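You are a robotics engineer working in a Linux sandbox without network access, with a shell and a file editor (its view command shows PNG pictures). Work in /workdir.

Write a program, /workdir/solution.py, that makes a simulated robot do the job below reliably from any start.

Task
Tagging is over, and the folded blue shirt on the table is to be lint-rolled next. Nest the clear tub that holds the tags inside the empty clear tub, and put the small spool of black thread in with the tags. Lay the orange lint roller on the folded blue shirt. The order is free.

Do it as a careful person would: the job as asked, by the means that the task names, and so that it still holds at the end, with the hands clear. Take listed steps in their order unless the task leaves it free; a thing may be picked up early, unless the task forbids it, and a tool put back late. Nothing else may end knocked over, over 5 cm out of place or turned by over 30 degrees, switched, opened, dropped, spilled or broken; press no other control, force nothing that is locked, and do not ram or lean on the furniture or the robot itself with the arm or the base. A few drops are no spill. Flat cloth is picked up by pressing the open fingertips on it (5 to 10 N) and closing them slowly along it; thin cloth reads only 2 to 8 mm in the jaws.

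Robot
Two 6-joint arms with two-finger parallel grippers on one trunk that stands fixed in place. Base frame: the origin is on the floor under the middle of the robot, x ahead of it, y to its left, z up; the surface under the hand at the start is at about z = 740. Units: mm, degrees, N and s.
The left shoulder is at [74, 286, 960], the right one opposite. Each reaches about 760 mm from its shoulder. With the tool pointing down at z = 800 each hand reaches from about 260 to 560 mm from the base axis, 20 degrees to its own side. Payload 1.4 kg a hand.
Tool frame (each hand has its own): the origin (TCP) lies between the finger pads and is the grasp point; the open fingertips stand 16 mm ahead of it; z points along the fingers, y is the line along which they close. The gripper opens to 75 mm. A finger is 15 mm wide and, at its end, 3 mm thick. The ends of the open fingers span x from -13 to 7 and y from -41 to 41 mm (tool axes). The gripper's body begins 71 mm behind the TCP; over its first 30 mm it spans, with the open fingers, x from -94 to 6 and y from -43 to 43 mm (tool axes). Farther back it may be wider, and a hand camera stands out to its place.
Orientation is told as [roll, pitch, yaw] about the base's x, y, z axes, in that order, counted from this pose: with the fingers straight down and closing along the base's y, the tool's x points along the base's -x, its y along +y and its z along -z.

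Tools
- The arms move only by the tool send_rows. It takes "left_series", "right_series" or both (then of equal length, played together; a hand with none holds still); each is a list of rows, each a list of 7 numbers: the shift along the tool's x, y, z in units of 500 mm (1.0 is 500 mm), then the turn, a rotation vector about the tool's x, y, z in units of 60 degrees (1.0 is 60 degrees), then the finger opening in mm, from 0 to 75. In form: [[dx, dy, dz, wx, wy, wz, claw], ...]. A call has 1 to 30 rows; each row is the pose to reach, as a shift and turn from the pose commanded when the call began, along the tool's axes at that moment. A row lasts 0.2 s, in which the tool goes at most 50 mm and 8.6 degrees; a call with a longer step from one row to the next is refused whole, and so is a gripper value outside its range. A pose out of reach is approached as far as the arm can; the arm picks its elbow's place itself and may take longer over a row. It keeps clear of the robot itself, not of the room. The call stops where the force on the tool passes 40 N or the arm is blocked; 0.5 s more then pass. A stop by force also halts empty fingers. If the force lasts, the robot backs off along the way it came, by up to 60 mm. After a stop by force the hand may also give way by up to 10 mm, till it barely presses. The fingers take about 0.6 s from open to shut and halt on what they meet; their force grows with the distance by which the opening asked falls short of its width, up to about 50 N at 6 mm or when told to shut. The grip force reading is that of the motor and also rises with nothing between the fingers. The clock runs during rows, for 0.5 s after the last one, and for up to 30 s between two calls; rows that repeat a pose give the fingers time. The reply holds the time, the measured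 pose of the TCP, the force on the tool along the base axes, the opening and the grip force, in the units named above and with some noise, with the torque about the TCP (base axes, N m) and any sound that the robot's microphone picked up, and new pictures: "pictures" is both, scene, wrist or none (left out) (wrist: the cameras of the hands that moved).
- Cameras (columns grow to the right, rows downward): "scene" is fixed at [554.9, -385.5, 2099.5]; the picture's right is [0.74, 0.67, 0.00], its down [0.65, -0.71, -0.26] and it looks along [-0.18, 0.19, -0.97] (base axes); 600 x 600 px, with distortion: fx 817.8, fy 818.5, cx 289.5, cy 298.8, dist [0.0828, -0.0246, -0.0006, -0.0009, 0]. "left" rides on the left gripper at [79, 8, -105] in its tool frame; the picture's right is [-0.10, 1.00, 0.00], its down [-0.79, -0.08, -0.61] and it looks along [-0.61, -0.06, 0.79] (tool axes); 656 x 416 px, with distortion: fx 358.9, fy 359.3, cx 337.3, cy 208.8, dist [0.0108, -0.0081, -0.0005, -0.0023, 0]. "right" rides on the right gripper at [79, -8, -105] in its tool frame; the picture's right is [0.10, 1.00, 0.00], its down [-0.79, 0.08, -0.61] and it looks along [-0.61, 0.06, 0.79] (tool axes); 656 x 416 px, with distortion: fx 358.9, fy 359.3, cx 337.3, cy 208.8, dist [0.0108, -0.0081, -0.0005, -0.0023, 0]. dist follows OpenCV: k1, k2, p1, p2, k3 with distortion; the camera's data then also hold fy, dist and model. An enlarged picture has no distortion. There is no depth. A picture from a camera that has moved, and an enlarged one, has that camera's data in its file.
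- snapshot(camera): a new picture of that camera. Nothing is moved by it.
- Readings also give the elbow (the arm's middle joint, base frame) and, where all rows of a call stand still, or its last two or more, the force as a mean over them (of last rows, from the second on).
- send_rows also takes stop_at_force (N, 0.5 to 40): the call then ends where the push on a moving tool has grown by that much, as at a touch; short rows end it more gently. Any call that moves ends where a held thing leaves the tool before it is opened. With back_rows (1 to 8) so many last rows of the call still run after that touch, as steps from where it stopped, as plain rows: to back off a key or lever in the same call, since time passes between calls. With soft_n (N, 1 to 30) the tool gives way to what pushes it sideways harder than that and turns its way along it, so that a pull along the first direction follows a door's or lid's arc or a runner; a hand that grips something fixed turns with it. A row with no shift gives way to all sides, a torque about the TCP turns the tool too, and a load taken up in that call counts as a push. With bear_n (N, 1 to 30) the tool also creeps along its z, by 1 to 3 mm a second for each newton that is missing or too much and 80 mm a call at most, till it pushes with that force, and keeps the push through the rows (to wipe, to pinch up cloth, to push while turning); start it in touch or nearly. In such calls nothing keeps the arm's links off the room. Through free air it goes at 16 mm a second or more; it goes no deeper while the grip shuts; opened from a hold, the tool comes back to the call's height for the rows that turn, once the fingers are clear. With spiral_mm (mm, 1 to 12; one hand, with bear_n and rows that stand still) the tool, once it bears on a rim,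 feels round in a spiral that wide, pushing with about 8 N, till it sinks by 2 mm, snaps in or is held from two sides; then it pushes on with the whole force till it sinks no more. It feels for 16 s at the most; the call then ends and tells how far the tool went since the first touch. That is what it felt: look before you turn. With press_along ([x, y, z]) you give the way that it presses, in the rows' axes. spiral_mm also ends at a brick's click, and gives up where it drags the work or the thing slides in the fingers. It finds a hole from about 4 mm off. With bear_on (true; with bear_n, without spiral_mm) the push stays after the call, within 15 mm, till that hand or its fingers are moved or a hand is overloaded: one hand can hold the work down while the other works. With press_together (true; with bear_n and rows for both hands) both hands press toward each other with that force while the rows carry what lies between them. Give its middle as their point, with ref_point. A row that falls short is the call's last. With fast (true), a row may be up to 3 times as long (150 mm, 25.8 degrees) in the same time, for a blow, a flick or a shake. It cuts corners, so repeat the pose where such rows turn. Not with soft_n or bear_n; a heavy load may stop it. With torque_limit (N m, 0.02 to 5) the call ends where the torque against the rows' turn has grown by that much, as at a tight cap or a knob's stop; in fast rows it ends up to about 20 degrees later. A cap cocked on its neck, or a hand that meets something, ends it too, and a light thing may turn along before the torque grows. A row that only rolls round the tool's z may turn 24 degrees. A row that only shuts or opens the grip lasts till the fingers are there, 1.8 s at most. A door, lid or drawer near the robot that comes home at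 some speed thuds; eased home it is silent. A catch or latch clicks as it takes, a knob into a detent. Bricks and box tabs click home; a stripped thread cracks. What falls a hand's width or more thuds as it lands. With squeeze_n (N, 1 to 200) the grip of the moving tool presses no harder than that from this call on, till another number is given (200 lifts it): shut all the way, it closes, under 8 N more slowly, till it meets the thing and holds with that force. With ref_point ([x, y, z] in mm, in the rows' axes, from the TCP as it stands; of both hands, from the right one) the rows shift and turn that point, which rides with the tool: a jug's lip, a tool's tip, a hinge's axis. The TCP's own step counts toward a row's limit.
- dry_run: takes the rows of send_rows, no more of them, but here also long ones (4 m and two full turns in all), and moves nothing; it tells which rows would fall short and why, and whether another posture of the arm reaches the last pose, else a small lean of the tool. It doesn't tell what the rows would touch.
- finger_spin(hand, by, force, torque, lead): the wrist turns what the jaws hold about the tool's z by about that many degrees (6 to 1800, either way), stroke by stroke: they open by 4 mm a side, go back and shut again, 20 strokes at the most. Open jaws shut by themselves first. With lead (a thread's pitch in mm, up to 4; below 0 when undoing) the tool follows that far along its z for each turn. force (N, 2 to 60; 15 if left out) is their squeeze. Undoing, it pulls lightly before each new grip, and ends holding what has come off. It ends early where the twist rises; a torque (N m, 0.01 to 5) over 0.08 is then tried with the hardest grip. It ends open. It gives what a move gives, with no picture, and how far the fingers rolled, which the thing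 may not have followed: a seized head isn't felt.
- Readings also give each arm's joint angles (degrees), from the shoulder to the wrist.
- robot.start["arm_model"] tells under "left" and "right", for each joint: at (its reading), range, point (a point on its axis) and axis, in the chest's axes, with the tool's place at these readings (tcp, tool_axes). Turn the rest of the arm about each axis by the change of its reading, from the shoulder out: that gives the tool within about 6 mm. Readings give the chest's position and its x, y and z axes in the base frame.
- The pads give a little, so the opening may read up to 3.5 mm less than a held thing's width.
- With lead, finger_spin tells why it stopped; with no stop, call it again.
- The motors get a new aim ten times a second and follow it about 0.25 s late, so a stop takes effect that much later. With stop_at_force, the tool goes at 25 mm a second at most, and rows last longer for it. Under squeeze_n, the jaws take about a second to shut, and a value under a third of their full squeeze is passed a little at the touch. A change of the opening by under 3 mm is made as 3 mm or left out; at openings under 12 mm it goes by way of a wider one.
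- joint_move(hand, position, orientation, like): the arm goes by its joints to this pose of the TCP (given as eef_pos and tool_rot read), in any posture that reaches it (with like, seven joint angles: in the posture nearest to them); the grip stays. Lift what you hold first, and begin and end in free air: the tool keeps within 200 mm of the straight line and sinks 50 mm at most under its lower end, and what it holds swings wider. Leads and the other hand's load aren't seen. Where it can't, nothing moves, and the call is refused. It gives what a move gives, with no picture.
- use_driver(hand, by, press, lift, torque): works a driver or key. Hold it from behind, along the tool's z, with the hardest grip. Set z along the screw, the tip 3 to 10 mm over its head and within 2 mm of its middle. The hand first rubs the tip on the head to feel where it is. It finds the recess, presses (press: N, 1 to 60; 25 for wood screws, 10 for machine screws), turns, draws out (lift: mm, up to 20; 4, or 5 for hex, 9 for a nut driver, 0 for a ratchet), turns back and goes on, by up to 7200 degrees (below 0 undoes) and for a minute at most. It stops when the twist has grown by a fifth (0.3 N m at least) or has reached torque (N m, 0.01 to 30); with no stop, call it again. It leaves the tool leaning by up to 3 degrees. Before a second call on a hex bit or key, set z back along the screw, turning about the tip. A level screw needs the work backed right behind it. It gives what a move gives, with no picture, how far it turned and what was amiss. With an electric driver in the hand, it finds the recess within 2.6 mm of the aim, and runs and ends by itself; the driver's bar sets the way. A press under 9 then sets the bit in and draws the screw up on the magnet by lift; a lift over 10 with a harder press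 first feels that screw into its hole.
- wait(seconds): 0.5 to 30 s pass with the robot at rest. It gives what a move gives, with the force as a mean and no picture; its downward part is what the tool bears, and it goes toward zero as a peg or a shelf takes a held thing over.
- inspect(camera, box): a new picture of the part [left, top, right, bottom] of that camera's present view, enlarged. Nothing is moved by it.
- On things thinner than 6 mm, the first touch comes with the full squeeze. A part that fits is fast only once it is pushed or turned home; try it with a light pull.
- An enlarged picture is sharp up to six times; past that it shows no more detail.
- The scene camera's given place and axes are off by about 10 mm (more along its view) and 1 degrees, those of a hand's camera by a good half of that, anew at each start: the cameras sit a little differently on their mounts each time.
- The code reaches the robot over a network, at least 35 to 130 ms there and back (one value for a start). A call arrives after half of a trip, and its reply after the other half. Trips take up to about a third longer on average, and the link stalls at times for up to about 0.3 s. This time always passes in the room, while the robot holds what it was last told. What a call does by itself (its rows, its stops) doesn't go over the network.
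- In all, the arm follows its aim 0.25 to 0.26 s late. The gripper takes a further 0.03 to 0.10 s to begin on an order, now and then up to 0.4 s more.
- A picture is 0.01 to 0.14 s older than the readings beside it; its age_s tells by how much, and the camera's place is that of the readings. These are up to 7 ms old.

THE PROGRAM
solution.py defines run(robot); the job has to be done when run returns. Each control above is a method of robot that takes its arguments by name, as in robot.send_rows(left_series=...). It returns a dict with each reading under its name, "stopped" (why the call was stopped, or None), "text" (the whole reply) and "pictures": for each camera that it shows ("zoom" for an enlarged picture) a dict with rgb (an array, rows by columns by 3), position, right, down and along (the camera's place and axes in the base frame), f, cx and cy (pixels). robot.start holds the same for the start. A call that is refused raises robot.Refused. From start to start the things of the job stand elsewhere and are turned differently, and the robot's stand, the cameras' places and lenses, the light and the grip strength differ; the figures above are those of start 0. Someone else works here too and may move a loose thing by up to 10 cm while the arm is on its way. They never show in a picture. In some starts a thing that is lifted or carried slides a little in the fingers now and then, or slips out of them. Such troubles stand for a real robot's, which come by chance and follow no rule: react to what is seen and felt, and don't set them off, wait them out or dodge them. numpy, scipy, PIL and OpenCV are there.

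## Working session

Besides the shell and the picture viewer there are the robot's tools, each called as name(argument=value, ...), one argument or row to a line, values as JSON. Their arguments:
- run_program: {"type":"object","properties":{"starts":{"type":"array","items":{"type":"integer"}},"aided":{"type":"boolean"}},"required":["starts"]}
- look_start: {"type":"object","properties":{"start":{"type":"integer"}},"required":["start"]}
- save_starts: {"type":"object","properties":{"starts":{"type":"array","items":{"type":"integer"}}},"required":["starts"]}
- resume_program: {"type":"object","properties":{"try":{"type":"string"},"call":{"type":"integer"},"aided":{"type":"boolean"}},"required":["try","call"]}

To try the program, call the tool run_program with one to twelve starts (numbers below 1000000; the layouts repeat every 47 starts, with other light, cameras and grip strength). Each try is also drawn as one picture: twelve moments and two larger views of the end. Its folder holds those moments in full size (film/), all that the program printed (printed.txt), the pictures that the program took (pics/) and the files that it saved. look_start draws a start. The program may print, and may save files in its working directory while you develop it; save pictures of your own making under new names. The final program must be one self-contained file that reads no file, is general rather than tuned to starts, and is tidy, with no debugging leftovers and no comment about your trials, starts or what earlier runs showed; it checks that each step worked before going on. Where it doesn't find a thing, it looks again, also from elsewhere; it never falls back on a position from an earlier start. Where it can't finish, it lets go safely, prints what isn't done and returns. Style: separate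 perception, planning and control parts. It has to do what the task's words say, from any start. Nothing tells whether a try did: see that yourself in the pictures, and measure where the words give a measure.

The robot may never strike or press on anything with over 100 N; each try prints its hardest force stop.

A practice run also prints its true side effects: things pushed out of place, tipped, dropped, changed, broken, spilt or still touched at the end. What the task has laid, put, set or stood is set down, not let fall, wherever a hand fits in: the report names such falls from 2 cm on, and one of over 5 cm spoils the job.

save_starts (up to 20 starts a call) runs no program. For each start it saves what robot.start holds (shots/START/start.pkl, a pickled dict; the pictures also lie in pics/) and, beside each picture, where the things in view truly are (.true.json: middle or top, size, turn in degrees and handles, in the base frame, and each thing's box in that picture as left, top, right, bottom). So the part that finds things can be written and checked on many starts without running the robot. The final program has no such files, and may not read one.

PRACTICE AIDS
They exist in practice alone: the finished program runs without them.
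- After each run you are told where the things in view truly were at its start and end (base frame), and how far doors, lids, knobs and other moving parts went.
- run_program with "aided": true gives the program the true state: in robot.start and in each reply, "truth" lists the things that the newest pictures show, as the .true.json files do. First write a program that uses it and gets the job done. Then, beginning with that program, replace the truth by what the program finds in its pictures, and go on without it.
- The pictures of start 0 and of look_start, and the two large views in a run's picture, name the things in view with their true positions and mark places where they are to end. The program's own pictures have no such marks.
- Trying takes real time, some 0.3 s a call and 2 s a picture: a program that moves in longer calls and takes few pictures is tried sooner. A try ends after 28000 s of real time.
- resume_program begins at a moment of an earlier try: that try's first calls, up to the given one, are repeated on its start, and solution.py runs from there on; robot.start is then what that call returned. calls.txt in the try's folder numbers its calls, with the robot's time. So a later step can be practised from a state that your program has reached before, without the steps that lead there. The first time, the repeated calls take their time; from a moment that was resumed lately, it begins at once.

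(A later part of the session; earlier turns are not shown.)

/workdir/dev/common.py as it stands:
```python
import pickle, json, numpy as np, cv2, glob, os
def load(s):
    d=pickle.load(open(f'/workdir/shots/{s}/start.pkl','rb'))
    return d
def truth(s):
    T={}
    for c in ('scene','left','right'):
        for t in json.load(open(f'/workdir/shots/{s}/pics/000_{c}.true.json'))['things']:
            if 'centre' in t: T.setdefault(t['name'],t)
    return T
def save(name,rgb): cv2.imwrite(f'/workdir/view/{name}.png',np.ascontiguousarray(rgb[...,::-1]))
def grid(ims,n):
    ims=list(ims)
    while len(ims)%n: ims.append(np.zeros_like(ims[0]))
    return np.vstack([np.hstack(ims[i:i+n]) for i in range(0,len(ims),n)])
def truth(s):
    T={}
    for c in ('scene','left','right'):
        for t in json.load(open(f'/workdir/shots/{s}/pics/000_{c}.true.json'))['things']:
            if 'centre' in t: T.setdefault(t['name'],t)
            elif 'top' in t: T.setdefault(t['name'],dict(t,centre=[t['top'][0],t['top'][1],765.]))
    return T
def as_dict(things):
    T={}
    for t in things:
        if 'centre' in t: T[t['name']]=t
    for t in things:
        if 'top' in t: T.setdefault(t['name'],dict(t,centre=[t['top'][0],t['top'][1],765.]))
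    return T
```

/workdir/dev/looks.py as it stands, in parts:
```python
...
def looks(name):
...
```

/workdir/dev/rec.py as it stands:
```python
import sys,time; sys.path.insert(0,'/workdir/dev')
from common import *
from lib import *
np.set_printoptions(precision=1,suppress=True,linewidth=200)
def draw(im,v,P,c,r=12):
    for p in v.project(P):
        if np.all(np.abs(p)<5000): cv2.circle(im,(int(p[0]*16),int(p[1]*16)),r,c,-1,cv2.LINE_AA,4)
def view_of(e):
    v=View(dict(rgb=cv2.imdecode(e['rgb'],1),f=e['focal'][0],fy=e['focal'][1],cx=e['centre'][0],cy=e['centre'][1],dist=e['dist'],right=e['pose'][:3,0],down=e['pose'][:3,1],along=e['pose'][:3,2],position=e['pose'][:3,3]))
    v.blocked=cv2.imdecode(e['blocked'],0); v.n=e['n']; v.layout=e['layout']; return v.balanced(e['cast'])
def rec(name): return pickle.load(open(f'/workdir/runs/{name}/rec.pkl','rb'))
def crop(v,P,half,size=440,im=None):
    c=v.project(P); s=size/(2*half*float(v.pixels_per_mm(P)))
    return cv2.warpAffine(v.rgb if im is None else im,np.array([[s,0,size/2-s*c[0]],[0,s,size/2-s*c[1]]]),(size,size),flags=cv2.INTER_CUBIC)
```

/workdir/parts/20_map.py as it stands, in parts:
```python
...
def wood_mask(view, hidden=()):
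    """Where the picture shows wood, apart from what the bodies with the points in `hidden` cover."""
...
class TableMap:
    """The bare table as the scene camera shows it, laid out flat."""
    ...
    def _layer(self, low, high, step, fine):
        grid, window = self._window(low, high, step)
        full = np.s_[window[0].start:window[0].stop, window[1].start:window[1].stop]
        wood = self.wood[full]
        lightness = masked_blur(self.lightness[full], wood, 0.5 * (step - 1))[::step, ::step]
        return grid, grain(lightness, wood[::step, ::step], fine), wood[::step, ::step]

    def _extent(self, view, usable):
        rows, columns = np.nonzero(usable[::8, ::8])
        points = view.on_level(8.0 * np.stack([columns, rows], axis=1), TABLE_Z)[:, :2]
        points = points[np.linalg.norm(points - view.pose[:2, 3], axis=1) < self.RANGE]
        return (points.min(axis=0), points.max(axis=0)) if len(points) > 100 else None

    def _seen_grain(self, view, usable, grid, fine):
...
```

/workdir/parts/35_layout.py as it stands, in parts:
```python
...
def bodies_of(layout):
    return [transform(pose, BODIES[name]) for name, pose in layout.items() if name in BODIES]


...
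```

```bash
cd /workdir && cat parts/70_job.py; cat dev/tail.py
```

```text
# ======================================================================================
# Control: moving one thing
# ======================================================================================

@dataclass(frozen=True)
class Step:
    words: str
    thing: str
    target: str
    goals: object       # from the layout to the poses the thing may end in, each with a cost
    test: object        # from the layout to whether the step is done

    def can_be_judged(self, layout):
        return self.thing in layout and self.target in layout

    def is_done(self, layout):
        return self.can_be_judged(layout) and self.test(layout)


STEPS = (Step("put the spool in with the tags", "spool", "tag tub", spool_goals, spool_is_with_tags),
         Step("nest the tag tub in the empty tub", "tag tub", "empty tub", tub_goals, tubs_are_nested),
         Step("lay the lint roller on the shirt", "roller", "shirt", roller_goals, roller_is_on_shirt))
SQUEEZE = {"spool": 20.0, "tag tub": 35.0, "empty tub": 35.0, "roller": 200.0}


def attempt(action, *arguments):
    """Runs the action; tells whether it went through without trouble."""
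    try:
        action(*arguments)
    except Trouble as trouble:
        print(f"Trouble: {trouble}.")
        note("TROUBLE", str(trouble))
        return False
    return True


class Move:
    """One try at a step: fetch the thing, carry it, set it down, and leave the hand empty and parked."""

    def __init__(self, job, step, thing):
        self.job, self.step, self.thing, self.layout = job, step, thing, job.layout
        self.arm = self.plan = self.start = self.grasp = None
        self.relay = self.holding = self.low = False

    def _planner(self, **options):
        target = None if self.relay else self.step.target
        return Planner(self.job.calibration, self.layout, self.thing, target, **options)

    def _bare_table(self, room):
        return self.job.scene.bare_table(room, transform(self.start, BODIES[self.thing]))

    def _table_goals(self):
        target = self.layout[self.step.target]
        middle = target.middle() if isinstance(target, Shirt) else target[:2, 3]
        return table_goals(self.thing, self.start, middle, self._bare_table(14.0))

    def _plans(self):
        """Direct plans first; then plans that rest the thing where a direct plan exists."""
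        self.relay = False
        direct, goals = self._planner(), self.step.goals(self.layout)
        yield from direct.plans(self.start, goals)
        self.relay = True
        for plan in itertools.islice(self._planner().plans(self.start, self._table_goals()), 30):
            if next(direct.plans(plan.goal, goals), None):
                yield plan

    def _look(self):
        return self.arm.look(self.job.scene.table, bodies_of(self.layout))

    def _is_in_place(self, views, name):
        """Whether the first view that shows the thing has it where the layout does; if not, the layout is mended."""
        before = self.layout[name]
        for view in views:
            pose = confirm(view, name, self.layout)
            if pose is not None:
                self.layout[name] = pose
                return True
            found = find_things(view, grid_around(before, 260.0), [name], {} if "tub" in name else self.layout)
            if name in found and gap_between(found[name], before)[0] < 140.0:
                if name == "tag tub" and "spool" in self.layout and spool_is_with_tags(self.layout):
                    found.update(find_spool(view, grid_around(found[name], 120.0), found[name]))
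                note("moved", name, found[name][:3, 3] - before[:3, 3])
                self.layout.update(found)
                return False
        if not self.job.doubt_is_settled(name):
            raise Trouble(f"the {name} isn't seen where it was")
        return True

    def _tool(self):
        """The tool's pose for the planned grasp of the thing as it lies."""
        return self.layout[self.thing] @ self.plan.grasp.tool

    def _choose(self):
        """Takes the best plan that hasn't failed before, and its arm."""
        self.start = self.layout[self.thing]
        self.plan = next((plan for plan in self._plans() if not self.job.has_failed(plan)), None)
        if self.plan is None:
            self.job.failed_plans.clear()
            raise Trouble(f"no arm has a way to move the {self.thing}")
        note("plan", self.thing, self.plan.hand, type(self).__name__, self.relay, self.plan.cost, self.plan.grasp.width, "tilt", np.degrees(np.arccos(min(1, -self._tool()[2, 2]))), self._tool()[:3, 3], self.plan.goal[:3, 3], [pose[2, 3].round() for pose in self.plan.path[::3]])
        if self.arm is not self.job.arms[self.plan.hand]:
            self._leave()
            self.arm = self.job.arms[self.plan.hand]

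    def _hover(self):
        self.arm.swing_to(self._planner().hover(self.plan.hand, self._tool()))

    def _can_be_followed(self):
        start, end = self._tool(), self.plan.goal @ self.plan.grasp.tool
        path = self.plan.path[::1 + len(self.plan.path) // 20] + self.plan.path[-1:]
        return self.arm.can_follow([stand_off(start), start, *path, end, stand_off(end)])

    def _line_up(self):
        """Goes to the stand-off, by sight; tells whether the thing still lies where the plan has it."""
        self.low = True
        for _ in range(3):
            self.arm.follow([stand_off(self._tool())], 25.0)
            if not self._is_in_place([self._look()], self.thing):
                return False
            if is_near(self.arm.pose(), stand_off(self._tool()), 7.0, 3.0):
                break
        return True

    def _approach(self):
        """Brings the open hand just before the thing, planning anew whenever that has been moved."""
        for _ in range(10):
            self._rise()
            self._choose()
            if not attempt(self._hover):
                self.job.failed_plans.append(self.plan)
                continue
            view = self._look()
            if not self.arm.is_calibrated():
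                self.job.calibrate(self.arm)
            elif self._is_in_place([view], self.thing):
                if not self._can_be_followed():
                    self.job.failed_plans.append(self.plan)
                elif self._line_up():
                    return
        raise Trouble(f"the hand doesn't get to the {self.thing}")

    def _check_grip(self):
        note("gap", self.arm.gap(), self.arm.reply[self.arm.hand + "_ft_force"])
        if not self.grasp.holds_at(self.arm.gap()):
            raise Trouble(f"the {self.thing} isn't in the fingers")

    def _take(self):
        self.start, self.grasp = self.layout[self.thing], self.plan.grasp
        self.arm.set_fingers(self.grasp.opening())
        for back, step, within in ((35.0, 18.0, 4.0), (0.0, 12.0, 2.0)):
            if self.arm.move_to(drawn_back(self._tool(), back), step, within) > 7.0:
                raise Trouble(f"something holds the hand off the {self.thing}")
        self.arm.set_fingers(0.0, squeeze_n=SQUEEZE[self.thing])
        self._check_grip()
        self.holding = True

    def _load(self):
        """The pose of the thing in the fingers."""
        return self.arm.pose() @ inverse(self.grasp.tool)

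    def _measure_load(self, view):
        """A small thing is taken to sit in the fingers as planned."""

    def _check_lift(self):
        """For a small thing the opening tells all."""

    def _look_at_load(self):
        self.layout[self.thing] = self._load()
        view = self._look()
        self._measure_load(view)
        self.layout[self.thing] = self._load()
        block_body(view, transform(self._load(), BODIES[self.thing]))
        return view

    def _deliver(self, goals):
        """Carries the thing to above the best of the goals; gives that goal and the tool's pose over it."""
        for margin, grasp in itertools.product((1.5, -10.0), (self.grasp, self.plan.grasp)):
            planner = self._planner(least_margin=margin)
            plan = planner.delivery(self.arm.hand, grasp, self.arm.pose() @ inverse(grasp.tool), planner.free(goals))
            if plan is not None:
                self.grasp = grasp
                self.arm.follow(plan.path, 26.0)
                self._check_grip()
                return plan.goal, plan.path[-1]
        raise Trouble(f"the arm has no way on with the {self.thing}")

    def _glance_at(self, name):
        view = self.job.scene.glance(self.layout[name])
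        block_body(view, transform(self._load(), BODIES[self.thing]))
        note("look", "scene", view=view)
        return view

    def _views_of_target(self, tool, view):
        """Views of the target tub: from beside the tool's pose over it, then from back where the load came from."""
        target = self.step.target
        rim = transform(self.layout[target], Tub.EDGES.points)
        way = self._planner().lookout(self.arm.hand, self.grasp, tool, view, tool @ inverse(self.arm.mount()), rim)
        note("lookout", way and way[-1][:3, 3] - tool[:3, 3])
        if way and self.arm.can_follow(way):
            self.arm.follow(way, 26.0)
        yield self._look_at_load()
        yield self._glance_at(target)
        self._deliver([(self.start, 0.0)])
        yield self._glance_at(target)

    def _carry(self, view):
        """Brings the load, which the view shows, over its goal, following a tub that has been moved; gives the goal."""
        target = self.step.target
        if self.relay or target == "shirt":
            return self._deliver([(self.plan.goal, 0.0)] if self.relay else self.step.goals(self.layout))[0]
        for _ in range(3):
            goal, tool = self._deliver(self.step.goals(self.layout))
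            goal_in_target = inverse(self.layout[target]) @ goal
            if self._is_in_place(self._views_of_target(tool, view), target):
                others = [(pose, cost + 5.0) for pose, cost in self.step.goals(self.layout)]
                return self._deliver([(self.layout[target] @ goal_in_target, 0.0)] + others)[0]
        raise Trouble(f"the {target} doesn't stay in place")

    def _lower_to(self, goal):
        tool = goal @ self.grasp.tool
        self.arm.move_to(raised(tool, min(self.arm.pose()[2, 3] - tool[2, 3], 42.0)), 16.0, 2.5)
        for _ in range(2):
            self.arm.follow([raised(tool, -2.0)], 9.0)
            note("down", step_between(tool, self.arm.pose())[:3], self.arm.gap(), self.arm.reply[self.arm.hand + "_ft_force"])
            if self.arm.pose()[2, 3] < tool[2, 3] + 2.0:
                break

    def _set_down(self, goal):
        self._lower_to(goal)
        self.holding = False

    def _transport(self):
        self.arm.follow([raised(self._tool(), 32.0)], 12.0)
        self._check_grip()
        view = self._look_at_load()
        self._check_lift()
        self._set_down(self._carry(view))

    def _rise(self):
        """Draws the hand back along its fingers and up into free air."""
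        if self.low:
            tool = self.arm.pose()
            self.arm.follow([stand_off(tool)], 16.0)
            hover = self._planner().hover(self.arm.hand, tool)
            self.arm.opening = WIDE_OPEN
            self.arm.follow([raised(stand_off(tool), 20.0) if hover is None else hover], 30.0)
            self.low = False

    def _put_aside(self):
        """Sets down what the hand still holds: where it came from, or else on bare table."""
        self.relay = True
        goals = [(self.start, 0.0)] + [(pose, cost + 5.0) for pose, cost in self._table_goals()]
        self._set_down(self._deliver(goals)[0])

    def _lower_in_place(self):
        self.arm.lower(transform(self._load(), BODIES[self.thing])[:, 2].min() - TABLE_Z)

    def _let_go(self):
        for action in (self._put_aside, self._lower_in_place):
            if self.holding and self.grasp.holds_at(self.arm.gap()):
                attempt(action)
        if self.low and self.arm.opening == 0.0:
            self.layout[self.thing] = self._load()
            attempt(self.arm.set_fingers, max(self.grasp.opening(), min(self.arm.gap() + 15.0, WIDE_OPEN)))

    def _leave(self):
        if self.arm is not None:
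            for action in (self._rise, self.arm.park):
                attempt(action)

    def run(self):
        try:
            self._approach()
            self._take()
            self._transport()
        except Trouble:
            self.job.failed_plans += [self.plan] if self.plan else []
            raise
        finally:
            self._let_go()
            self._leave()


class Nesting(Move):
    """A tub is large enough for its slant in the fingers to matter, and may catch on the other's rim."""

    def _measure_load(self, view):
        """Mends the grasp by what the view shows of the tub; tells whether it shows it well."""
        fit = Tub.fit_held(view, self._load(), self.arm.pose())
        change = inverse(self.plan.grasp.tool) @ inverse(fit.pose) @ self.arm.pose()  # dev
        note("held", change[:3, 3], np.degrees(turn_vector(change[:3, :3])), fit.share, fit.in_view)
        if fit.share > 0.36:
            self.grasp = Grasp(inverse(fit.pose) @ self.arm.pose(), self.grasp.width)
        return fit.share > 0.36

    def _check_lift(self):
        """A tub that has swung far in the fingers at once is put back before it falls."""
        if not is_near(self.grasp.tool, self.plan.grasp.tool, 20.0, 18.0):
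            self.grasp = self.plan.grasp
            super()._set_down(self.start)
            raise Trouble(f"the {self.thing} hangs badly in the fingers")

    def _is_seated(self, goal):
        seen = self._measure_load(self._look())
        note("seated", seen, step_between(goal, self._load())[:3], np.degrees(tilt_of(self._load())))
        return seen and self._load()[2, 3] < goal[2, 3] + 4.5 and tilt_of(self._load()) < rad(5.0)

    def _set_down(self, goal):
        for tries_left in () if self.relay else (2, 1, 0):
            self._look_at_load()
            self._lower_to(goal)
            if self._is_seated(goal) or not tries_left:
                self.holding = False
                return
            self.arm.follow([raised(self.arm.pose(), 45.0)], 12.0)
            self._check_grip()
            self.grasp = self.plan.grasp
            goal = self._carry(self._look_at_load())
        super()._set_down(goal)


class Slide(Move):
    """Draws a thing along the table, out from under the robot's platform."""

    def _planner(self, **options):
        return SlidePlanner(self.job.calibration, self.layout, self.thing, None, **options)

    def _plans(self):
        planner, home = self._planner(), self.job.homes.setdefault(self.thing, self.start)
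        return planner.plans(self.start, nearby_goals(self.thing, home, planner.platform, self._bare_table(0.0)))

    def _transport(self):
        """The thing lags in the fingers, so the last bit is slid by sight."""
        self.holding = False
        self.arm.follow(self.plan.path, 10.0)
        for _ in range(3):
            self._check_grip()
            self.layout[self.thing] = self._load()
            pose = confirm(self._look(), self.thing, self.layout)
            if pose is None or is_near(pose, self.plan.goal, 2.0, 1.5):
                break
            self.arm.move_to(self.plan.goal @ inverse(pose) @ self.arm.pose(), 6.0, 2.0)


# ======================================================================================
# Control: the job
# ======================================================================================

class Job:
    """Surveys the table, makes a move that is still needed, and surveys again till all is seen to be done."""

    TRIES = 6

    def __init__(self, robot):
        self.robot = robot
        self.calibration = Calibration({hand: Kinematics(robot.start, hand) for hand in HANDS})
        self.arms = {hand: Arm(robot, hand, self.calibration) for hand in HANDS}
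        self.scene = SceneCamera(robot)
        self.layout, self.doubted, self.homes, self.failed_plans = {}, {}, {}, []

    def has_failed(self, plan):
        return any(plan.hand == failed.hand and is_near(plan.path[0], failed.path[0], 10.0, 7.0)
                   for failed in self.failed_plans)

    def doubt_is_settled(self, name):
        """Whether a hand failed to see the thing here before, and a survey has shown it here again since."""
        before, self.doubted[name] = self.doubted.get(name), self.layout[name]
        return before is not None and gap_between(before, self.layout[name])[0] < 8.0

    def _views_from_above(self, arm):
        """Views from poses that together cover the table on the arm's side."""
        is_bare = self.scene.bare_table(0.0)
        for bearing, distance in itertools.product(rad([-10, -45, 25]), (260.0, 400.0)):
            yaw = arm.side * bearing
            position = np.append(arm.kinematics.base + distance * np.array([np.cos(yaw), np.sin(yaw)]), 930.0)
            pose = self.calibration.base() @ tool_pose(position, yaw)
            if is_bare(pose[:3, 3] + lattice((120, 20), (120, 20), (0, 1))).mean() > 0.25 and attempt(arm.swing_to, pose):
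                yield arm.look(self.scene.table, bodies_of(self.layout))

    def calibrate(self, arm):
        if not any(arm.is_calibrated() for _ in self._views_from_above(arm)):
            raise Trouble(f"the {arm.hand} hand's camera finds no part of the table that it knows")

    def _missing(self):
        return [name for name in THINGS if name not in self.layout]

    def _search_with(self, arm):
        views = self._views_from_above(arm)
        while self._missing() and (view := next(views, None)):
            area = grid_around(shifted(view.pose, 180.0 * unit(view.pose[:3, 2] * [1, 1, 0])), 300.0)
            self.layout.update(find_things(view, area, self._missing(), self.layout))
        attempt(arm.park)

    def survey(self):
        """Finds the things anew: with the scene camera, twice if need be, and then with the hands' cameras."""
        for arm in self.arms.values():
            attempt(arm.park)
        before, self.layout = self.layout, self.scene.survey(self.layout)
        if self.scene.base is not None and self.calibration.seen_base is None:
            self.calibration.anchor(self.scene.base)
        for hand, arm in self.arms.items():
            if not before and not arm.is_calibrated():
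                arm.place(View(self.robot.start["pictures"][hand]), self.robot.start, self.scene.table, bodies_of(self.layout))
        if self._missing():
            self.layout = {**self.layout, **self.scene.survey(before)}
        for hand in reversed(HANDS):
            self._search_with(self.arms[hand])
        note("layout", {name: pose.middle() if name == "shirt" else (inverse(self.calibration.base()) @ pose)[:3, 3] for name, pose in self.layout.items()}, [step.is_done(self.layout) for step in STEPS], view=self.scene.view, layout=self.layout)

    def undone(self):
        return [step for step in STEPS if not step.is_done(self.layout)]

    def _next_move(self, step):
        for name in (step.thing, step.target):
            if name in BODIES and Planner(self.calibration, self.layout, name, None).is_caught(self.layout[name]):
                return Slide(self, step, name)
        return (Nesting if step.thing == "tag tub" else Move)(self, step, step.thing)

    def run(self):
        tries = dict.fromkeys(STEPS, 0)
        while True:
            self.survey()
            steps = [step for step in self.undone() if step.can_be_judged(self.layout) and tries[step] < self.TRIES]
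            if not steps:
                return
            step = min(steps, key=lambda step: tries[step] // 3)
            tries[step] += 1
            attempt(self._next_move(step).run)


def run(robot):
    job = Job(robot)
    try:
        job.run()
    except robot.Refused as refusal:
        print(f"The robot refused a call: {refusal}")
    for step in job.undone():
        print(f"Not done, or not seen to be done: {step.words}.")
    if not job.undone():
        print("The job is done.")


# ---- development only ----
import pickle as _pickle, time as _time, traceback as _traceback
_LOG = []; _ROBOT = [None]; _OUT = [None]
def _fmt(x):
    if isinstance(x, (float, np.floating)): return '%.2f' % x if abs(x) < 3 else '%.1f' % x
    if isinstance(x, np.ndarray): return '[' + ' '.join('%.1f' % v for v in x.ravel()) + ']'
    if isinstance(x, (list, tuple)): return '(' + ' '.join(_fmt(v) for v in x) + ')'
    if isinstance(x, dict): return '{' + ', '.join(f'{k}: {_fmt(v)}' for k, v in x.items()) + '}'
    return str(x)
def note(*a, view=None, layout=None, seen=None):
    n = len(_ROBOT[0].calls) if _ROBOT[0] else 0
    print(f'@{n}', *[_fmt(x) for x in a], file=_OUT[0], flush=True)
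    if view is not None and _ROBOT[0]:
        _LOG.append(dict(n=n, kind=a[0], rgb=cv2.imencode('.png', view.rgb)[1], pose=view.pose, seen=seen, read_pose=view.read_pose, focal=view.focal, centre=view.centre, dist=view.dist,
                         blocked=cv2.imencode('.png', view.blocked)[1], cast=np.median(np.log(view.rgb[::16, ::16] + 8.0) - view.log_rgb[::16, ::16], axis=(0, 1)),
                         layout=layout and {k: getattr(v, 'outline', v) for k, v in layout.items()}))
class _Rec:
    def __init__(s, r): s.r = r; s.start = r.start; s.Refused = r.Refused; s.calls = []
    def __getattr__(s, n):
        def f(**k):
            out = getattr(s.r, n)(**k)
            s.calls.append((n, k, {key: v for key, v in out.items() if key != 'pictures'})); return out
        return f
_run = run
def run(robot):
    _ROBOT[0] = rec = _Rec(robot); t = _time.time(); _OUT[0] = open('log.txt', 'w')
    try: _run(rec)
    except Exception: print(_traceback.format_exc())
    finally:
        print('real %.0f s, cpu %.0f s' % (_time.time() - t, _time.process_time())); _pickle.dump((rec.start, rec.calls, _LOG), open('rec.pkl', 'wb'))
```

```bash
cd /workdir/dev && cat t51.py; echo ------; cat t52.py; echo ------; cat t53.py; echo -----; cat looks.py; cat lib.py; nproc; ls ../runs | tr '\n' ' '
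```

```text
# replay recorded looks through the present Arm.place
from looks import *
import lib,io,contextlib
from multiprocessing import Pool
class R:
    def __init__(s,st): s.start=st
def one(name):
    st,L=looks(name); _,_,LOG=rec(name); E=[e for e in LOG if e['kind']=='layout']
    b=re.search(r'platform \[(\S+) (\S+)\] (\S+)',open(f'/workdir/runs/{name}/log.txt').read()).groups()
    C=Calibration({h:Kinematics(st,h) for h in HANDS}); C.anchor(flat_pose(float(b[0]),float(b[1]),rad(float(b[2])),0.)); A={h:Arm(R(st),h,C) for h in HANDS}
    out=[]; cur=None
    for l in L:
        e=([x for x in E if x['n']<=l['n']] or E)[-1]
        if e is not cur: cur=e; lay={k:p for k,p in e['layout'].items() if k!='shirt'}; T=TableMap(view_of(e),bodies_of(lay))
        v=view_of(l['e']); v=View(dict(rgb=v.rgb,f=v.focal[0],fy=v.focal[1],cx=v.centre[0],cy=v.centre[1],dist=v.dist,right=[1,0,0],down=[0,1,0],along=[0,0,1],position=[0,0,0]))
        v.pose=v.read_pose=l['read']@inverse(l['told']); a=A[l['h']]; n=len(a.reads); pred=C.true_pose(l['h'],l['read']); held=l['gap']<11
        with contextlib.redirect_stdout(io.StringIO()): a.place(v,l['reply'],None if held else T,bodies_of(lay))
        if held: obs=l['e']['pose']@a.mount() if l['located'] and l['agree']>0.75 else None
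        else: obs=a.cameras[-1]@a.mount() if len(a.reads)>n else None
        out.append(dict(name=name,h=l['h'],n=l['n'],gap=l['gap'],had=n,agree=getattr(v,'agreement',l['agree']),was=l['agree'],pred=None if obs is None else step_between(pred,obs),post=None if obs is None else step_between(C.true_pose(l['h'],l['read']),obs),read=l['read'],obs=obs))
    return out
if __name__=='__main__':
    O=sum(Pool(2).map(one,sys.argv[1:] or RUNS),[]); pickle.dump(O,open('replay.pkl','wb'))
------
from rec import *
O=pickle.load(open('replay.pkl','rb')); nr=lambda x:np.linalg.norm(x[:3])
S=[o for o in O if o['gap']>11]; print('unlocated',[(o['name'][4:],o['n'],round(o['agree'],2)) for o in S if o['pred'] is None])
for t,S in (('free',[o for o in O if o['gap']>11 and o['pred'] is not None and o['had']>0]),('held',[o for o in O if o['gap']<11 and o['pred'] is not None])):
    for k in ('pred','post'):
        X=np.array([o[k] for o in S])*[1,1,1,57.3,57.3,57.3]; print(t,k,len(S),np.round(np.sqrt((X**2).mean(0)),2).tolist(),'median',np.median([nr(x) for x in X]).round(1))
        print('    ',[(o['name'][4:],o['n'],o['had'],round(float(nr(o[k])),1)) for o in sorted(S,key=lambda o:-nr(o[k]))[:8]])
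------
from rec import *
O=pickle.load(open('replay.pkl','rb'))
np.set_printoptions(precision=1,formatter={'float':lambda x:'%5.1f'%x})
for a in sys.argv[1:]:
    name,h=a.split(':'); st=rec(name)[0]; K=Kinematics(st,h)
    for o in O:
        if o['name']==name and o['h']==h and o['pred'] is not None:
            print(o['n'],'gap %2d agree %.2f'%(o['gap'],o['agree']),'pred',o['pred']*[1,1,1,57.3,57.3,57.3],'post',o['post']*[1,1,1,57.3,57.3,57.3],'at',o['read'][:3,3].round().astype(int),np.degrees(K._angles(o['read'][None])[0][0]).round().astype(int))
-----
from rec import *
import glob,re
def looks(name):
    st,calls,LOG=rec(name); L=[l for l in open(f'/workdir/runs/{name}/log.txt') if re.match(r'@\d+ look (left|right|scene)',l)]
    E=[e for e in LOG if e['kind']=='look']; assert len(E)==len(L); out=[]; first=set()
    for e,l in zip(E,L):
        w=l.split(); h=w[2]
        if h=='scene': continue
        if calls[e['n']-1][0]=='snapshot' and calls[e['n']-1][1]['camera']==h:
            r=next((r for n,k,r in calls[:e['n']][::-1] if h+'_eef_pos' in r),st)
        else: r=st
        told=inverse(View(st['pictures'][h]).read_pose)@read_tool_pose(st,h)
        lay=[x for x in LOG if x['kind']=='layout' and x['n']<=e['n']]
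        out.append(dict(name=name,h=h,n=e['n'],e=e,read=read_tool_pose(r,h),gap=r[h+'_finger_gap'],told=told,agree=float(w[3]) if w[3]!='None' else 0,located='[0.0 0.0 0.0] 0.00' not in l,layout=lay[-1]['layout'] if lay else {},reply=r))
    return st,out
RUNS=[d.split('/')[-1] for d in sorted(glob.glob('/workdir/runs/01[1-9]*')+glob.glob('/workdir/runs/02*'))]
import glob
for _f in sorted(glob.glob('/workdir/parts/*.py'))+['/workdir/dev/tail.py']:
    exec(compile(open(_f).read(),_f,'exec'))
2
003_start0 004_start0 004_start12 004_start3 004_start7 004_start9 005_start0 006_start0 007_start0 008_start0 008_start7 009_start1 009_start2 009_start3 009_start4 010_start1 010_start2 010_start3 011_start1 011_start10 011_start14 011_start3 012_start12 012_start16 012_start26 012_start31 012_start38 012_start5 012_start6 012_start9 013_start11 013_start13 013_start15 013_start17 013_start18 013_start38 013_start6 013_start8 
```

```bash
cd /workdir/dev && python3 t52.py; python3 t53.py 013_start6:left 013_start6:right 012_start6:left; cat lg.sh; cat rec.py
```

```text
unlocated [('start14', 45, 0), ('start14', 48, 0.0), ('start3', 11, 0.0), ('start11', 46, 0.0), ('start11', 61, 0.56)]
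free pred 297 [2.85, 2.92, 2.18, 0.42, 0.36, 0.23] median 2.4
     [('start18', 47, 1, 27.1), ('start6', 237, 5, 19.6), ('start6', 128, 4, 17.6), ('start9', 47, 1, 15.0), ('start6', 130, 5, 14.7), ('start6', 239, 6, 13.9), ('start6', 241, 7, 13.7), ('start13', 88, 7, 11.8)]
free post 297 [1.54, 1.52, 1.33, 0.23, 0.26, 0.16] median 1.4
     [('start6', 241, 7, 13.2), ('start6', 237, 5, 11.6), ('start13', 88, 7, 11.5), ('start10', 109, 5, 10.1), ('start6', 128, 4, 10.0), ('start6', 252, 18, 10.0), ('start6', 189, 12, 9.9), ('start6', 132, 6, 9.7)]
held pred 53 [1.97, 3.21, 2.96, 0.6, 0.43, 0.26] median 3.5
     [('start6', 72, 4, 12.8), ('start6', 74, 4, 12.1), ('start16', 65, 3, 8.4), ('start38', 76, 3, 8.2), ('start38', 63, 3, 7.4), ('start16', 61, 3, 7.1), ('start38', 70, 3, 6.7), ('start12', 73, 10, 6.1)]
held post 53 [1.97, 3.21, 2.96, 0.6, 0.43, 0.26] median 3.5
     [('start6', 72, 4, 12.8), ('start6', 74, 4, 12.1), ('start16', 65, 3, 8.4), ('start38', 76, 3, 8.2), ('start38', 63, 3, 7.4), ('start16', 61, 3, 7.1), ('start38', 70, 3, 6.7), ('start12', 73, 10, 6.1)]
11 gap 75 agree 0.89 pred [  7.6  22.6   0.3   5.1   3.7   2.2] post [  0.5  -0.1   0.4   0.1   0.1  -0.0] at [276 -25 987] [-51 -59  49  97  -1 -51]
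44 gap 75 agree 0.86 pred [  4.3  -0.9   5.2  -1.2   0.8  -0.4] post [  1.1  -0.3   1.9  -0.2   0.2  -0.1] at [ 255 -133  896] [-72 -47  52  71  10  35]
47 gap 75 agree 0.86 pred [ -0.5   7.6  -5.9   1.6   0.9  -0.2] post [  0.8   3.4  -1.6   0.5   0.5  -0.2] at [ 256 -116  882] [-70 -55  68  59   6  37]
50 gap 75 agree 0.85 pred [  2.5   3.8  -0.3   0.4   0.6  -0.1] post [  1.3   0.9   0.7   0.0   0.2   0.0] at [ 255 -122  856] [-71 -54  74  50   6  38]
72 gap  5 agree 0.79 pred [  7.0 -10.0   3.9  -0.8  -0.5  -0.2] post [  7.0 -10.0   3.9  -0.8  -0.5  -0.2] at [446  92 838] [-36 -61  92  33  11  39]
74 gap  5 agree 0.83 pred [  5.5 -10.7   0.9  -1.1  -0.1  -0.2] post [  5.5 -10.7   0.9  -1.1  -0.1  -0.2] at [444  94 878] [-36 -66  88  41  10  40]
128 gap 75 agree 0.84 pred [ 13.4 -11.5   0.0   0.3  -0.0   0.3] post [  7.8  -6.2  -1.4  -0.1  -0.1   0.3] at [321 228 923] [-13 -86  99  70  -2  -4]
130 gap 75 agree 0.85 pred [  7.5 -12.5   1.3  -0.1  -0.3  -0.1] post [  3.3  -6.3   0.8  -0.2  -0.3  -0.1] at [453 219 922] [-11 -56  60  80  -1   1]
132 gap 75 agree 0.81 pred [  7.7  -4.9   5.7  -1.0  -1.2   0.1] post [  7.0  -3.7   5.5  -0.9  -1.1   0.1] at [241  85 931] [-49 -83  94  73  -1  -3]
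134 gap 75 agree 0.80 pred [  1.4  -0.4   1.3   0.2  -0.1  -0.1] post [  1.0  -0.3   1.0   0.2  -0.1  -0.1] at [331  -4 924] [-48 -54  56  83  -1  -1]
136 gap 75 agree 0.86 pred [  5.6  -7.0  -1.2  -0.1  -0.2  -0.1] post [  2.7  -3.2  -0.5  -0.0  -0.1  -0.1] at [298 419 918] [ 26 -84  98  71   0   4]
138 gap 75 agree 0.94 pred [  3.5  -4.6   1.0  -0.3  -0.1   0.1] post [  1.5  -2.2   0.6  -0.2  -0.0   0.1] at [420 476 924] [ 26 -56  59  81   0   3]
185 gap 75 agree 0.85 pred [  1.6   0.2  -0.1  -0.2  -0.2   0.3] post [  1.3   0.2  -0.1  -0.1  -0.2   0.2] at [321 244 928] [-12 -85  97  73  -1  -1]
187 gap 75 agree 0.85 pred [  0.2   1.0  -0.5  -0.2  -0.2   0.1] post [  0.2   0.8  -0.4  -0.1  -0.1   0.1] at [454 221 926] [-11 -56  58  82   0   0]
189 gap 75 agree 0.85 pred [  6.2  -4.6   6.8  -1.3  -1.1  -0.1] post [  6.1  -4.3   6.6  -1.2  -1.0  -0.1] at [239  88 930] [-49 -84  95  73  -1  -3]
191 gap 75 agree 0.77 pred [  1.0   0.8   0.5   0.1   0.0  -0.0] post [  0.8   0.6   0.5   0.1   0.0  -0.0] at [331  -3 924] [-48 -54  56  83   0  -1]
193 gap 75 agree 0.87 pred [  1.1  -1.6  -0.4   0.1  -0.0  -0.0] post [  0.8  -1.0  -0.3   0.1  -0.0  -0.0] at [298 419 922] [ 26 -85  98  72   0   3]
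195 gap 75 agree 0.92 pred [  0.8  -1.6  -0.8  -0.2   0.2  -0.0] post [  0.5  -1.2  -0.6  -0.2   0.2  -0.0] at [421 476 927] [ 25 -56  58  82   0   2]
248 gap 75 agree 0.87 pred [  1.0   0.7   0.0  -0.0   0.0   0.1] post [  0.9   0.6   0.0  -0.0   0.0   0.1] at [320 244 927] [-12 -85  97  73  -1  -1]
250 gap 75 agree 0.86 pred [ -0.8   1.4  -1.1  -0.1  -0.1   0.1] post [ -0.7   1.3  -1.0  -0.1  -0.1   0.1] at [454 221 926] [-11 -56  58  82   0   0]
252 gap 75 agree 0.85 pred [  6.0  -4.7   6.7  -1.3  -1.2   0.0] post [  5.9  -4.6   6.6  -1.3  -1.2   0.0] at [238  87 931] [-49 -84  95  73  -1  -3]
254 gap 75 agree 0.80 pred [  1.3   1.0   0.4  -0.2   0.1   0.1] post [  1.1   0.9   0.4  -0.2   0.1   0.1] at [330  -3 924] [-48 -54  55  83  -1  -1]
256 gap 75 agree 0.87 pred [  1.0  -1.5  -0.4   0.2   0.1  -0.1] post [  0.8  -1.2  -0.3   0.1   0.1  -0.1] at [297 419 923] [ 26 -85  98  72   0   3]
258 gap 75 agree 0.92 pred [  1.0  -1.9   0.0  -0.1   0.3  -0.1] post [  0.8  -1.5   0.0  -0.1   0.2  -0.1] at [421 476 926] [ 26 -56  58  82   0   3]
11 gap 75 agree 0.90 pred [ -8.1  -0.8   5.1  -1.4  -3.1   0.4] post [ -0.7   0.2  -0.3  -0.0  -0.1   0.0] at [ 303 -390 1006] [-17 -83  78  96   0 -18]
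13 gap 75 agree 0.84 pred [ -3.1   0.8  -2.3  -0.1  -0.2  -0.1] post [ -1.1   0.3  -1.0  -0.0  -0.1  -0.1] at [ 302 -391  881] [-18 -74  97  73   0 -17]
16 gap 75 agree 0.68 pred [ -2.5   0.7  -1.0  -0.1   0.0   0.0] post [ -1.2   0.4  -0.6  -0.1   0.0   0.0] at [ 288 -391  820] [-19 -72 109  56   0 -19]
22 gap 26 agree 0.88 pred [ -1.5  -0.3  -0.8  -0.1   0.1  -0.1] post [ -0.9  -0.2  -0.5  -0.1   0.1  -0.0] at [ 294 -391  794] [-18 -68 111  50   1 -19]
26 gap 26 agree 0.93 pred [ -1.9   4.6  -3.5  -0.5  -0.5  -0.1] post [ -0.2   1.6  -1.8  -0.2  -0.2  -0.1] at [ 307 -113  846] [ 33 -64  90  68   0  33]
115 gap 74 agree 0.80 pred [  0.5   2.8  -0.1  -0.3  -0.1   0.0] post [  0.3   2.0   0.1  -0.2  -0.1   0.0] at [ 323 -254  933] [  9 -77  88  83   1  -1]
117 gap 74 agree 0.86 pred [ -0.4   1.7  -1.6  -0.2  -0.1  -0.0] post [ -0.2   1.0  -0.8  -0.2  -0.1  -0.0] at [ 452 -231  925] [  9 -46  44  96   1   0]
119 gap 74 agree 0.84 pred [  0.3   3.2  -1.8  -0.5  -0.1  -0.1] post [  0.1   1.6  -1.1  -0.4  -0.1  -0.0] at [ 245 -117  927] [ 44 -77  90  83   1  -1]
121 gap 74 agree 0.82 pred [ -0.8   3.6  -2.8  -0.5  -0.3   0.1] post [ -0.5   2.5  -2.0  -0.3  -0.2   0.1] at [338 -23 919] [ 44 -46  45  96   1   0]
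123 gap 74 agree 0.92 pred [ -1.0  -0.7   1.2   0.3   0.2   0.1] post [ -0.7  -0.5   1.1   0.3   0.2   0.1] at [ 301 -409  936] [-25 -79  89  82   0   1]
125 gap 74 agree 0.86 pred [ -0.5  -2.7  -1.2   0.6  -0.1   0.2] post [ -0.3  -2.1  -1.1   0.6  -0.1   0.2] at [ 420 -464  926] [-25 -48  46  94   0   1]
141 gap 74 agree 0.84 pred [ -2.1   4.7  -1.1  -0.4  -0.4   0.3] post [ -1.6   2.3  -1.4  -0.2  -0.3   0.3] at [ 513 -240  870] [ 13 -39  42  90   1 -78]
144 gap 74 agree 0.67 pred [ -1.5   0.2  -1.0  -0.3  -0.2   0.2] post [ -1.0   0.0  -1.0  -0.2  -0.1   0.2] at [ 514 -244  823] [ 12 -37  49  81   1 -78]
172 gap 74 agree 0.81 pred [ -0.3   0.3   0.8   0.0   0.0  -0.1] post [ -0.3   0.3   0.7   0.0   0.0  -0.1] at [ 320 -255  930] [  9 -78  90  81   1   0]
174 gap 74 agree 0.77 pred [ -0.3   1.9  -1.0  -0.0  -0.2   0.2] post [ -0.3   1.6  -0.9  -0.0  -0.2   0.2] at [ 451 -233  925] [  9 -47  45  95   1   0]
176 gap 74 agree 0.78 pred [ -0.8  -0.6  -0.1  -0.0  -0.0   0.0] post [ -0.6  -0.4  -0.1  -0.0  -0.0   0.0] at [ 248 -121  928] [ 43 -79  91  81   1  -1]
178 gap 74 agree 0.79 pred [ -0.1   1.1  -1.3  -0.2  -0.1  -0.1] post [ -0.0   0.9  -1.0  -0.1  -0.1  -0.1] at [342 -27 925] [ 44 -48  47  94   1  -1]
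180 gap 74 agree 0.88 pred [  0.4  -0.8   1.6  -0.1   0.1   0.2] post [  0.3  -0.7   1.4  -0.1   0.1   0.2] at [ 301 -409  929] [-25 -78  90  81   0   1]
182 gap 74 agree 0.88 pred [  0.5  -3.3  -1.1   0.5  -0.1   0.4] post [  0.5  -3.0  -1.1   0.5  -0.1   0.4] at [ 421 -465  927] [-25 -47  45  95   0   1]
198 gap 74 agree 0.80 pred [ -1.3   2.1  -0.5  -0.1  -0.2   0.3] post [ -1.1   1.6  -0.5  -0.1  -0.2   0.3] at [ 506 -185  870] [ 19 -36  37  92   1 -74]
201 gap 74 agree 0.79 pred [ -1.1  -0.1  -1.0  -0.1  -0.1   0.1] post [ -0.9  -0.1  -0.9  -0.0  -0.1   0.1] at [ 509 -192  823] [ 18 -35  46  82   1 -74]
208 gap 25 agree 0.69 pred [ -0.2  -1.8  -1.4  -0.2  -0.0  -0.1] post [ -0.2  -1.4  -1.3  -0.1  -0.0  -0.1] at [ 506 -188  793] [ 19 -33  49  77   1 -74]
235 gap 75 agree 0.85 pred [  0.2   0.2   0.9  -0.0  -0.0  -0.2] post [  0.2   0.2   0.8  -0.0  -0.0  -0.2] at [ 318 -256  929] [  9 -78  90  81   1   0]
237 gap 75 agree 0.90 pred [ -0.2   1.6  -0.4   0.0  -0.1   0.1] post [ -0.1   1.4  -0.3   0.0  -0.1   0.1] at [ 452 -233  927] [  9 -46  43  96   1   0]
239 gap 75 agree 0.82 pred [ -0.3  -1.5   0.6   0.1   0.0  -0.1] post [ -0.2  -1.3   0.6   0.1   0.0  -0.1] at [ 248 -122  928] [ 43 -79  91  81   1  -2]
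241 gap 75 agree 0.85 pred [ -0.6   1.2  -1.0  -0.2  -0.2   0.0] post [ -0.5   1.1  -0.9  -0.2  -0.2   0.0] at [344 -27 927] [ 43 -48  46  95   1  -1]
243 gap 75 agree 0.91 pred [ -0.0  -0.6   1.3   0.2   0.1  -0.0] post [ -0.0  -0.5   1.3   0.2   0.1  -0.0] at [ 300 -408  929] [-24 -79  90  81   0   1]
245 gap 75 agree 0.91 pred [  0.7  -2.4   0.2   0.3   0.1   0.1] post [  0.6  -2.1   0.2   0.3   0.1   0.1] at [ 421 -465  927] [-25 -47  44  95   0   1]
11 gap 75 agree 0.89 pred [  7.6  22.6   0.3   5.1   3.7   2.2] post [  0.5  -0.1   0.4   0.1   0.1  -0.0] at [276 -25 987] [-51 -59  49  97  -1 -51]
45 gap 75 agree 0.89 pred [  3.4   1.0   3.9  -0.6   1.0  -0.5] post [  0.8   0.2   1.9  -0.1   0.2  -0.1] at [ 253 -134  904] [-73 -48  53  71  10  34]
48 gap 75 agree 0.86 pred [ -0.0   5.9  -4.5   1.1   0.8  -0.1] post [  0.6   3.4  -2.0   0.6   0.5  -0.1] at [ 255 -117  884] [-70 -55  69  58   6  38]
51 gap 75 agree 0.87 pred [  2.6   4.5  -1.0   0.6   0.5  -0.0] post [  1.5   1.4   0.4   0.1   0.1   0.0] at [ 255 -124  867] [-71 -55  72  52   6  38]
76 gap 75 agree 0.95 pred [  0.9   3.2  -1.3  -0.2   0.5  -0.1] post [  0.7   2.3  -0.8  -0.2   0.4  -0.1] at [234 -99 905] [-70 -70  87  45   0  40]
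237 gap 75 agree 0.86 pred [ 15.5 -12.0   0.6   0.5  -0.1   0.1] post [  9.5  -6.5  -0.8   0.0  -0.2   0.1] at [334 232 930] [-13 -82  93  73   0  -2]
239 gap 75 agree 0.87 pred [  7.8 -11.5  -0.3   0.1  -0.1  -0.2] post [  3.3  -5.1  -0.7  -0.1  -0.2  -0.1] at [455 213 932] [-12 -55  55  84   0   0]
241 gap 75 agree 0.80 pred [ 10.3  -5.6   7.1  -1.1  -1.2   0.2] post [  9.9  -5.3   6.9  -1.1  -1.2   0.2] at [243  94 931] [-48 -84  95  73   0  -1]
243 gap 75 agree 0.77 pred [  2.9  -0.0   1.1   0.1  -0.1   0.2] post [  2.3   0.1   0.9   0.1  -0.1   0.1] at [333  -3 928] [-48 -54  54  84   0   0]
245 gap 75 agree 0.77 pred [  6.8  -5.3  -0.7   0.2   0.1  -0.2] post [  3.9  -2.9  -0.1   0.2   0.0  -0.1] at [302 410 926] [ 24 -85  98  72   1   2]
247 gap 75 agree 0.88 pred [  3.5  -5.6  -1.0   0.0   0.1  -0.1] post [  1.5  -3.1  -0.9   0.0   0.1  -0.1] at [425 475 932] [ 25 -56  56  83   1   2]
#!/bin/sh
# compact log: lg.sh run [from to]
awk -v a=${2:-0} -v b=${3:-99999} '{n=substr($1,2)+0} n>=a && n<=b' /workdir/runs/$1/log.txt | grep -vE '^@[0-9]+ (  move|gap|spool|roller|handle)' | cut -c1-${4:-200}
import sys,time; sys.path.insert(0,'/workdir/dev')
from common import *
from lib import *
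np.set_printoptions(precision=1,suppress=True,linewidth=200)
def draw(im,v,P,c,r=12):
    for p in v.project(P):
        if np.all(np.abs(p)<5000): cv2.circle(im,(int(p[0]*16),int(p[1]*16)),r,c,-1,cv2.LINE_AA,4)
def view_of(e):
    v=View(dict(rgb=cv2.imdecode(e['rgb'],1),f=e['focal'][0],fy=e['focal'][1],cx=e['centre'][0],cy=e['centre'][1],dist=e['dist'],right=e['pose'][:3,0],down=e['pose'][:3,1],along=e['pose'][:3,2],position=e['pose'][:3,3]))
    v.blocked=cv2.imdecode(e['blocked'],0); v.n=e['n']; v.layout=e['layout']; return v.balanced(e['cast'])
def rec(name): return pickle.load(open(f'/workdir/runs/{name}/rec.pkl','rb'))
def crop(v,P,half,size=440,im=None):
    c=v.project(P); s=size/(2*half*float(v.pixels_per_mm(P)))
    return cv2.warpAffine(v.rgb if im is None else im,np.array([[s,0,size/2-s*c[0]],[0,s,size/2-s*c[1]]]),(size,size),flags=cv2.INTER_CUBIC)
```

```bash
cd /workdir/dev && cat > t54.py <<'E'
# show wood mask and map for a look
from looks import *
name=sys.argv[1]; st,L=looks(name); _,_,LOG=rec(name); E=[e for e in LOG if e['kind']=='layout']; ims=[]
for n in map(int,sys.argv[2:]):
    l=[x for x in L if x['n']==n][0]; e=([x for x in E if x['n']<=n] or E)[-1]
    lay={k:p for k,p in e['layout'].items() if k!='shirt'}; T=TableMap(view_of(e),bodies_of(lay)); v=view_of(l['e'])
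    us=wood_mask(v,bodies_of(lay)); im=v.rgb.copy(); im[~us]//=2
    ext=T._extent(v,us); grid,known,wood=T._layer(ext[0]-40,ext[1]+40,1,1.0); seen,mask=T._seen_grain(v,us,grid,1.0)
    o=np.dstack([known*60+128,seen*60+128,seen*60+128]).clip(0,255).astype(np.uint8)
    ims+= [im,cv2.resize(o[::-1],(656,416))]
save(np.vstack([np.hstack(ims[i:i+2]) for i in range(0,len(ims),2)]),'a') if False else cv2.imwrite('/workdir/view/a.png',np.vstack([np.hstack(ims[i:i+2]) for i in range(0,len(ims),2)])[...,::-1])
E
python3 t54.py 013_start6 132 47 128
```

```text
(no output)
```

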